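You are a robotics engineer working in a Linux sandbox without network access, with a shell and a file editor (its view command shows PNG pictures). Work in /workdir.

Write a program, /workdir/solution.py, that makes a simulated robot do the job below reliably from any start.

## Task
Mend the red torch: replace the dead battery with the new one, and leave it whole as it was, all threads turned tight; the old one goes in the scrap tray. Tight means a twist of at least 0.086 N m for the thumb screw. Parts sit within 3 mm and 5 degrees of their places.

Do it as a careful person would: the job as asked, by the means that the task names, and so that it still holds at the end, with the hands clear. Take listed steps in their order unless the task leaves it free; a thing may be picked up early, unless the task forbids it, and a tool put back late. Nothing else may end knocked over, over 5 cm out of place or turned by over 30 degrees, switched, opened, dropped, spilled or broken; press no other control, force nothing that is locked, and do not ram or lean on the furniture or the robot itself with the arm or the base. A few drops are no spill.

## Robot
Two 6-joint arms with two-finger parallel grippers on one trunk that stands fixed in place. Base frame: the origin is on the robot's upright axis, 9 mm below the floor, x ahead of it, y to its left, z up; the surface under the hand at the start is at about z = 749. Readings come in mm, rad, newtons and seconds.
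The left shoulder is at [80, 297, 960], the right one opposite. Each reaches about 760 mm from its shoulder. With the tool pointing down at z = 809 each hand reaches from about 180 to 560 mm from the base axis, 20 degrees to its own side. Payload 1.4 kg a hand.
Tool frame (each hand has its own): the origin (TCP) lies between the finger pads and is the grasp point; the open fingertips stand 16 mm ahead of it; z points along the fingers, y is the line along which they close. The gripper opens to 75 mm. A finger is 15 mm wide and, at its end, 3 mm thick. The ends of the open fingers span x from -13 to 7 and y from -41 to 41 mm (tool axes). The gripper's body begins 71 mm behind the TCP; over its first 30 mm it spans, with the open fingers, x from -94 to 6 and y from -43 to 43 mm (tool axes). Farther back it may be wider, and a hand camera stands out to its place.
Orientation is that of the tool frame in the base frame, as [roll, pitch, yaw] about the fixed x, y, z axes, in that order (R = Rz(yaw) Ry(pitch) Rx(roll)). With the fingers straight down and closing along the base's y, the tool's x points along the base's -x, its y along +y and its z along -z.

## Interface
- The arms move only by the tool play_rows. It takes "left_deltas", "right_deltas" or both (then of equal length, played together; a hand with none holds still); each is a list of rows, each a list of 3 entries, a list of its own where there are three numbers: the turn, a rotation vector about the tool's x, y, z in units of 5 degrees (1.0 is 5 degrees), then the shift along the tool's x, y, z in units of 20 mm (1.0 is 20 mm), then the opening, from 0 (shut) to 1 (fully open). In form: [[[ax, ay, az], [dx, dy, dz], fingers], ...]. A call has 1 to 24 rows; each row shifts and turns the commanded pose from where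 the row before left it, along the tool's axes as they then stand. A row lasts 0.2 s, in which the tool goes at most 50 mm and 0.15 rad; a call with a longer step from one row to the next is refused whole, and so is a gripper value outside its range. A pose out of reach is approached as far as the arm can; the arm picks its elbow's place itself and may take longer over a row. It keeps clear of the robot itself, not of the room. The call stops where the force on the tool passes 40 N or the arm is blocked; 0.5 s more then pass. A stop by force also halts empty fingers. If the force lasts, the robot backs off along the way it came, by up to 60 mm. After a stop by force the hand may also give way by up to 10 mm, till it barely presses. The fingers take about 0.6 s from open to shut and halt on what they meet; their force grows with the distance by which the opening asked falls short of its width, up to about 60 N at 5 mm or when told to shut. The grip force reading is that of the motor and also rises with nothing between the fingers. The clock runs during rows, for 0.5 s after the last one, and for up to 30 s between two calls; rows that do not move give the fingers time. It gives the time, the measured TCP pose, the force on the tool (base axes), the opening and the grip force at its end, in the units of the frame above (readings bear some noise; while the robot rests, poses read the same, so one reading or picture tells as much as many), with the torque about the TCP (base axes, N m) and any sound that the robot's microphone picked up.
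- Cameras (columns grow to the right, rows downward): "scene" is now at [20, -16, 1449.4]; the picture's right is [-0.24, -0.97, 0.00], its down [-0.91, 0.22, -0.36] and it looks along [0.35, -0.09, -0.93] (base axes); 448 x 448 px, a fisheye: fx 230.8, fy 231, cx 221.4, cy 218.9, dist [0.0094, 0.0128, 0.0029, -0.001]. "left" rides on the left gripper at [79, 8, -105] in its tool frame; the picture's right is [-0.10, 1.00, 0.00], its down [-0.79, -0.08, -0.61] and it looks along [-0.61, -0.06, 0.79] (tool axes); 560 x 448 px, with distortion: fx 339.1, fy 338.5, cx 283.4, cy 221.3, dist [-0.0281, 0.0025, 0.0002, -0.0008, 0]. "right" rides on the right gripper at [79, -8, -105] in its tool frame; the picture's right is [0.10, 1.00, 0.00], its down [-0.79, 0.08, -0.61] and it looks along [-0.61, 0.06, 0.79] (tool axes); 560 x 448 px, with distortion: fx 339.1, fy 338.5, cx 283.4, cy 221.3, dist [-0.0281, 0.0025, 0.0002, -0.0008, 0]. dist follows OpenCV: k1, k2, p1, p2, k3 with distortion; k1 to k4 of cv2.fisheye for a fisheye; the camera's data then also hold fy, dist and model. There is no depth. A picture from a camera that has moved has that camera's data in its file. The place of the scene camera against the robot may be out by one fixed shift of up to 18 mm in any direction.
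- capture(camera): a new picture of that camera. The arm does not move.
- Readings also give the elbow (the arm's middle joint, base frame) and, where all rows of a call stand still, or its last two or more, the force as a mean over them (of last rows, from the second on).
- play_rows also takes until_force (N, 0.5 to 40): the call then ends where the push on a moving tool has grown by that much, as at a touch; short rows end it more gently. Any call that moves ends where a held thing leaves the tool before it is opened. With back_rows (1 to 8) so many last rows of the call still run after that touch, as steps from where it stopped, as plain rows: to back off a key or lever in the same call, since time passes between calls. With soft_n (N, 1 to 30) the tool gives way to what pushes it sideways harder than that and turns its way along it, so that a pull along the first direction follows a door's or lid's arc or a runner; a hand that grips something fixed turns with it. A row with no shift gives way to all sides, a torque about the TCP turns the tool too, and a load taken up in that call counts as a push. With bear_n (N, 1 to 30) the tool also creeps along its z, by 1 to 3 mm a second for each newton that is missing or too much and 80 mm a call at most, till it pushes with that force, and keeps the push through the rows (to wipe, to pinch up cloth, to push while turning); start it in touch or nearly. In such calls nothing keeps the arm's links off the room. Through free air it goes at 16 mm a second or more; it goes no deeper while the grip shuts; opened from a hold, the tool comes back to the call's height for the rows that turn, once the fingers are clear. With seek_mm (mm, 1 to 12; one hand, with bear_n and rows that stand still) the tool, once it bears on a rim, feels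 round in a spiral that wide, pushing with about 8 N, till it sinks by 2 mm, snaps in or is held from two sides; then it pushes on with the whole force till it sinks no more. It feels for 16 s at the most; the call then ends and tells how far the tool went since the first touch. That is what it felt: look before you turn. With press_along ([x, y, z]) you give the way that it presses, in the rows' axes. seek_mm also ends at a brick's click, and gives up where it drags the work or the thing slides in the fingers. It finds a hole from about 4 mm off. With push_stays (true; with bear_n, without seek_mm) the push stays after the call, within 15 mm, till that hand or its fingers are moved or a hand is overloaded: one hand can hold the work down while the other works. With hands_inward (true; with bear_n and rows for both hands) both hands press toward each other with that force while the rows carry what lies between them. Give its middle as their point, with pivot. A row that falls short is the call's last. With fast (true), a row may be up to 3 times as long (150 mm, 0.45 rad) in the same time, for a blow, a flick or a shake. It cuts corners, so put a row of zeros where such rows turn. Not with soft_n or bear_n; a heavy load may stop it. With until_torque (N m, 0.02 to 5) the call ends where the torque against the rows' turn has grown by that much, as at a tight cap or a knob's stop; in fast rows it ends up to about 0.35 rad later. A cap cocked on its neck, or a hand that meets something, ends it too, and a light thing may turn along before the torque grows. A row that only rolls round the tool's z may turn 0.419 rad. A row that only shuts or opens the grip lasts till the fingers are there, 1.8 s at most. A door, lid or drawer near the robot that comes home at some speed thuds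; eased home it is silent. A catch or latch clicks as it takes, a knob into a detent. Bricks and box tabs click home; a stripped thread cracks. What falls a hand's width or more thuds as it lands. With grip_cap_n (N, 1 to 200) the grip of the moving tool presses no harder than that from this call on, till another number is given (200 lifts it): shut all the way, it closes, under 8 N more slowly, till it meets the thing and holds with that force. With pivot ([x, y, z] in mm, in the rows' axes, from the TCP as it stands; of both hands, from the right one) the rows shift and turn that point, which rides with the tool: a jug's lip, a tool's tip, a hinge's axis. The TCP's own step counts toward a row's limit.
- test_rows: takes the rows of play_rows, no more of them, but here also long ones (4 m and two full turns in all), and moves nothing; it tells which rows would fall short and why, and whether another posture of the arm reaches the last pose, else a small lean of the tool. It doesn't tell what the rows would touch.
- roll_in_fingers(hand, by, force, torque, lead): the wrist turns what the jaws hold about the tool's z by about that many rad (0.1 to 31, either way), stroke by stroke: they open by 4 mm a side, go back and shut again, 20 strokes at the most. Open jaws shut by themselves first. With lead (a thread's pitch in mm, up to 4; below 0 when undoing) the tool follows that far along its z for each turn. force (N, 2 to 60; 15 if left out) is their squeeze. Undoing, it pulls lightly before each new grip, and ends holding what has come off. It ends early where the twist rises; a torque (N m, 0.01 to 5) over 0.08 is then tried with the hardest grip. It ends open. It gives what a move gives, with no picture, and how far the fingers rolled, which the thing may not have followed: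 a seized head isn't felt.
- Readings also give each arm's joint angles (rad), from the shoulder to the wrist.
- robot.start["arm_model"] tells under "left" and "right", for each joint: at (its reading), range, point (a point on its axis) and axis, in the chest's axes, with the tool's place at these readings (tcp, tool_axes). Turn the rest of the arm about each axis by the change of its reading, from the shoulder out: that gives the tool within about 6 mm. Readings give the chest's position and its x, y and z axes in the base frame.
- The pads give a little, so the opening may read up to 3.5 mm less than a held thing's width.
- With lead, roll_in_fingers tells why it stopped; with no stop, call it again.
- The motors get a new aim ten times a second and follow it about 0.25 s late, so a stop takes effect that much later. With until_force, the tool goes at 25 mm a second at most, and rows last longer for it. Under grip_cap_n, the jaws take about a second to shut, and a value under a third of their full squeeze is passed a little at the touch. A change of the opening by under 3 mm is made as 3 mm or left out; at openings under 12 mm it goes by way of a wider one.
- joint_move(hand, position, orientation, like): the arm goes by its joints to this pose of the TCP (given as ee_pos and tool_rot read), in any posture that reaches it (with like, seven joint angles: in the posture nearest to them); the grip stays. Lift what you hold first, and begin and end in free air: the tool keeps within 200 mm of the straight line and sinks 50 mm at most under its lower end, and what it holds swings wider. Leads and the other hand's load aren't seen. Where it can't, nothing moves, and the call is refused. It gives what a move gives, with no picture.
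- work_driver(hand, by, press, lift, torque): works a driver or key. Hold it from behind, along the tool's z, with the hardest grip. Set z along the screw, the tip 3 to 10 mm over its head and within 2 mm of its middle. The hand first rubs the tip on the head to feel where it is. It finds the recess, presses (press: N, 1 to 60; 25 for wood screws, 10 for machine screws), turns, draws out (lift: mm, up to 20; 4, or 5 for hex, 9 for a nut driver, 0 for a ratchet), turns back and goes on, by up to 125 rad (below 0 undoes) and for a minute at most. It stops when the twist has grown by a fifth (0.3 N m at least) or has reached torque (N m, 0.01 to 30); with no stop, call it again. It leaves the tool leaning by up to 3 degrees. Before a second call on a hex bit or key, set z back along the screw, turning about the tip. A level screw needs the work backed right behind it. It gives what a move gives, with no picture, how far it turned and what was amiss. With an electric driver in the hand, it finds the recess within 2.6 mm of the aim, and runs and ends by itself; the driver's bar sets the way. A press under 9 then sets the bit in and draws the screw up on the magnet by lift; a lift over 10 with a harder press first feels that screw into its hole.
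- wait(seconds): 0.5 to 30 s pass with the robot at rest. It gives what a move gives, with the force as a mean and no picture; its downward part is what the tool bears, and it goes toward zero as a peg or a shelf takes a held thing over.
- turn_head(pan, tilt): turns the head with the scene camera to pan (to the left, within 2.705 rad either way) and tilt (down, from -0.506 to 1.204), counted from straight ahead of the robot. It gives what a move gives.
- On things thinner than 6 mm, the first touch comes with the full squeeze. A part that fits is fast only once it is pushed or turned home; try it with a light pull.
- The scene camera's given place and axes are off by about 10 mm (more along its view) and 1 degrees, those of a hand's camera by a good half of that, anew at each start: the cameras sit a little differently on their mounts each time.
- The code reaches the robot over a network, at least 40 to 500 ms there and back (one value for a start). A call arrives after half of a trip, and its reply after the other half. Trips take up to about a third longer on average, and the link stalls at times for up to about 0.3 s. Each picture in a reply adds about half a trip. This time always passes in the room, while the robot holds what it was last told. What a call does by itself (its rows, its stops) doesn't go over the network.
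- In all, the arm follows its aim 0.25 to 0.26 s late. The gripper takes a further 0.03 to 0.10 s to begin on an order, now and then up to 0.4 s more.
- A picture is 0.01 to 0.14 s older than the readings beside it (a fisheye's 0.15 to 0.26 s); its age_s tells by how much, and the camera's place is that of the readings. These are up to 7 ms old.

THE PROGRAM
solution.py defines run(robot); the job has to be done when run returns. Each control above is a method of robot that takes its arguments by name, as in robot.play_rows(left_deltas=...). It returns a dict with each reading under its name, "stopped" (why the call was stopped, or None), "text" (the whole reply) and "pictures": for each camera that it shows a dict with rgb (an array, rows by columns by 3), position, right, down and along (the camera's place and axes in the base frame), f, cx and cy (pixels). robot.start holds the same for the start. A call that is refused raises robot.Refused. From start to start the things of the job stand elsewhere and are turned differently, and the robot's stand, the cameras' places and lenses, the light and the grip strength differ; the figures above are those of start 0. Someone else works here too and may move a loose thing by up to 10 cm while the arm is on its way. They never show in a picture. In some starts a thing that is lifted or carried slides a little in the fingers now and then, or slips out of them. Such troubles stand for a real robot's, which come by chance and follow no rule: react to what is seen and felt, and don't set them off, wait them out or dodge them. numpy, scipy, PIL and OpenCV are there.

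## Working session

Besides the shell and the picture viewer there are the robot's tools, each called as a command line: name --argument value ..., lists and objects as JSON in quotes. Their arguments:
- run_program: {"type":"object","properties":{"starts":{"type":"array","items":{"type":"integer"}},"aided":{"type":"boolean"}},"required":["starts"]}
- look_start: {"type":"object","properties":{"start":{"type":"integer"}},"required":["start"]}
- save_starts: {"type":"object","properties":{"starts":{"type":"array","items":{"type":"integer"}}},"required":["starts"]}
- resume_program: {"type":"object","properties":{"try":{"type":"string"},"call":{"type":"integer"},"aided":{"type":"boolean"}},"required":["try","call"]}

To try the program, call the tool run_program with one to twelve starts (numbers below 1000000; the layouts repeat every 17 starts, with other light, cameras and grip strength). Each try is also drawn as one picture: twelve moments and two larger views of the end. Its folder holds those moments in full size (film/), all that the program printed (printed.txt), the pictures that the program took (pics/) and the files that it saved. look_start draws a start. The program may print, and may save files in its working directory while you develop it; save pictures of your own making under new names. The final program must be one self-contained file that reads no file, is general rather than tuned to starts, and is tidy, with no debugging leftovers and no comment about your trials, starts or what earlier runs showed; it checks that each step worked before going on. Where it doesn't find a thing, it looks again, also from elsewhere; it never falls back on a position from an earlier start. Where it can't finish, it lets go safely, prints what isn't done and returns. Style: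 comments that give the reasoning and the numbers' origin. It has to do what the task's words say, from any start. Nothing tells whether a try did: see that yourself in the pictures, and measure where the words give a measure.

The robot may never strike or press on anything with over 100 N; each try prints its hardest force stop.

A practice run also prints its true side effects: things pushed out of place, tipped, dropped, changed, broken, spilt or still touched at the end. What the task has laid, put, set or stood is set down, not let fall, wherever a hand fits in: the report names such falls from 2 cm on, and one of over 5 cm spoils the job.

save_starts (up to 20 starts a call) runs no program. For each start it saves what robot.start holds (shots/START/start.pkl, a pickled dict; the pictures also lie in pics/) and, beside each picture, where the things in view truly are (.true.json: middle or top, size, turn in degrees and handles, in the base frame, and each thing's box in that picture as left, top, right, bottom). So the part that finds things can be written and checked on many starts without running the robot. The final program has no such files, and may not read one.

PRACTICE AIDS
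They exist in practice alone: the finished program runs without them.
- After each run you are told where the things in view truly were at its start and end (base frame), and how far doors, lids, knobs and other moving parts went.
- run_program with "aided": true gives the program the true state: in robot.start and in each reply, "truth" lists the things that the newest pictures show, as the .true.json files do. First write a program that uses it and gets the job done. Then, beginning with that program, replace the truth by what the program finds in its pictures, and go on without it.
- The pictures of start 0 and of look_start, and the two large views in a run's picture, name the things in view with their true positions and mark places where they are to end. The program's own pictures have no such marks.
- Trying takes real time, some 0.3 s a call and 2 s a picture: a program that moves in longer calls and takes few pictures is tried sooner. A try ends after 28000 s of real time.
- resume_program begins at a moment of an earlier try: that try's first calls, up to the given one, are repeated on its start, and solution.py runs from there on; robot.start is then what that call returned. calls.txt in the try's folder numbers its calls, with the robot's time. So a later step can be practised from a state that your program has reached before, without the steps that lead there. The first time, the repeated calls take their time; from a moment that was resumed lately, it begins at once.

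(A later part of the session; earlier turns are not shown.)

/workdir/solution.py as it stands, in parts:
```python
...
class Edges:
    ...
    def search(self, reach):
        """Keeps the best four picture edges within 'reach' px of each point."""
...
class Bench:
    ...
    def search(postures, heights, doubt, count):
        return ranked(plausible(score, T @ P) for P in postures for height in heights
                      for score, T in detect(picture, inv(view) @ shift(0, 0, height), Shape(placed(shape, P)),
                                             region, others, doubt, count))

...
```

View /tmp/rear.png

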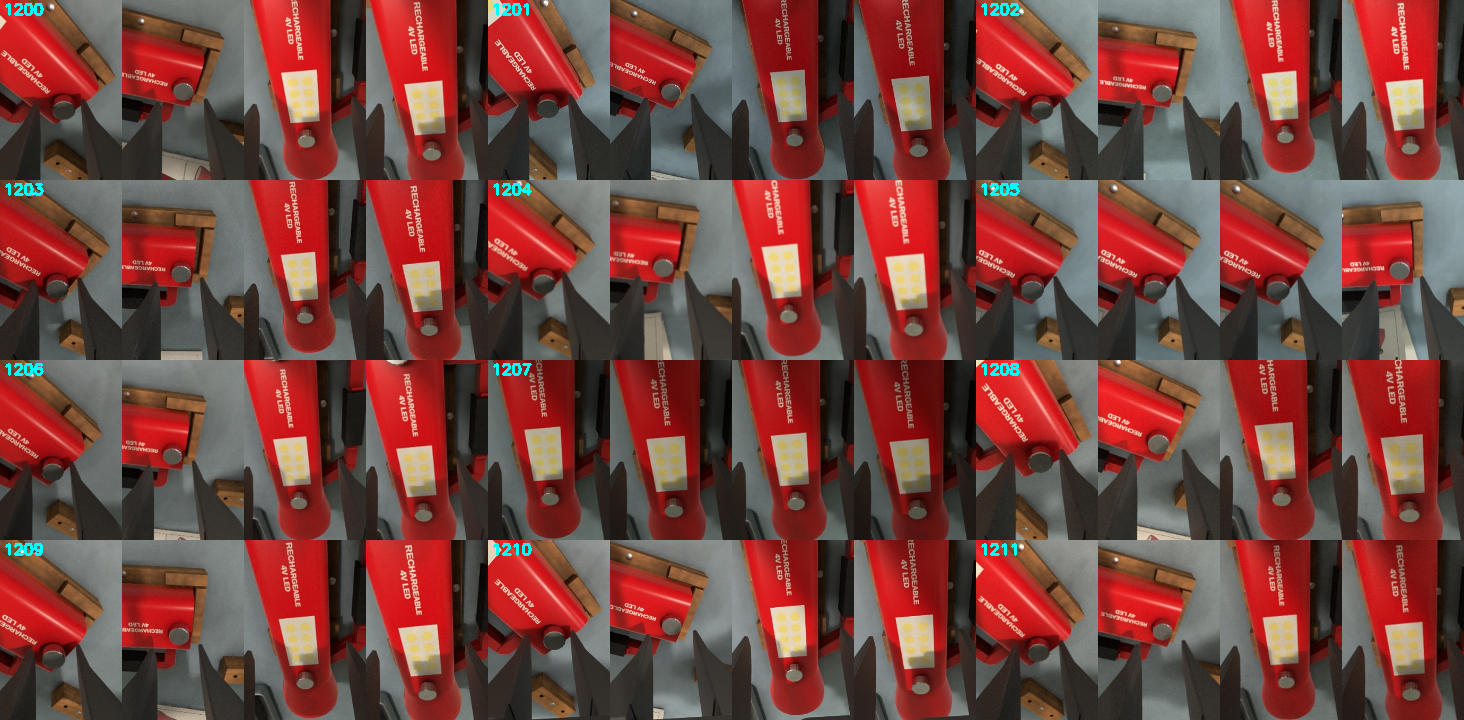

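```bash
cd /workdir && python3 - <<'E'
import glob,cv2,numpy as np,re
fs=sorted(glob.glob('runs/113_start1207/pics/*_left.png'),key=lambda f:int(re.search(r'(\d+)_left',f)[1]))
cv2.imwrite('/tmp/r1207.png',np.hstack([cv2.imread(f)[0:340,150:420] for f in fs[-6:-4]]))
E
grep -n -E "open\(|pickle|imread|imwrite|truth|np\.load|#DEV" solution.py; python3 -m py_compile solution.py && echo compiles
```

```text
1665:    here, jaws = here @ inv(posture), round(part.width + 10) if snug or seated else wide_open(part)
1722:def wide_open(part):
compiles
```

View /tmp/r1207.png

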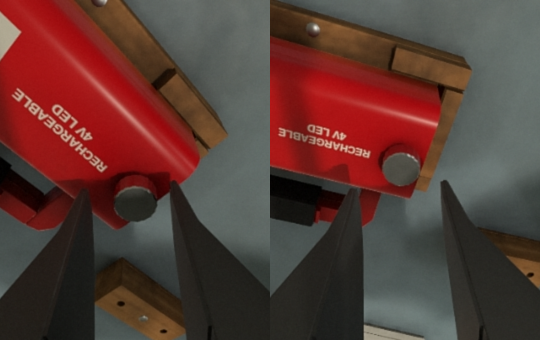

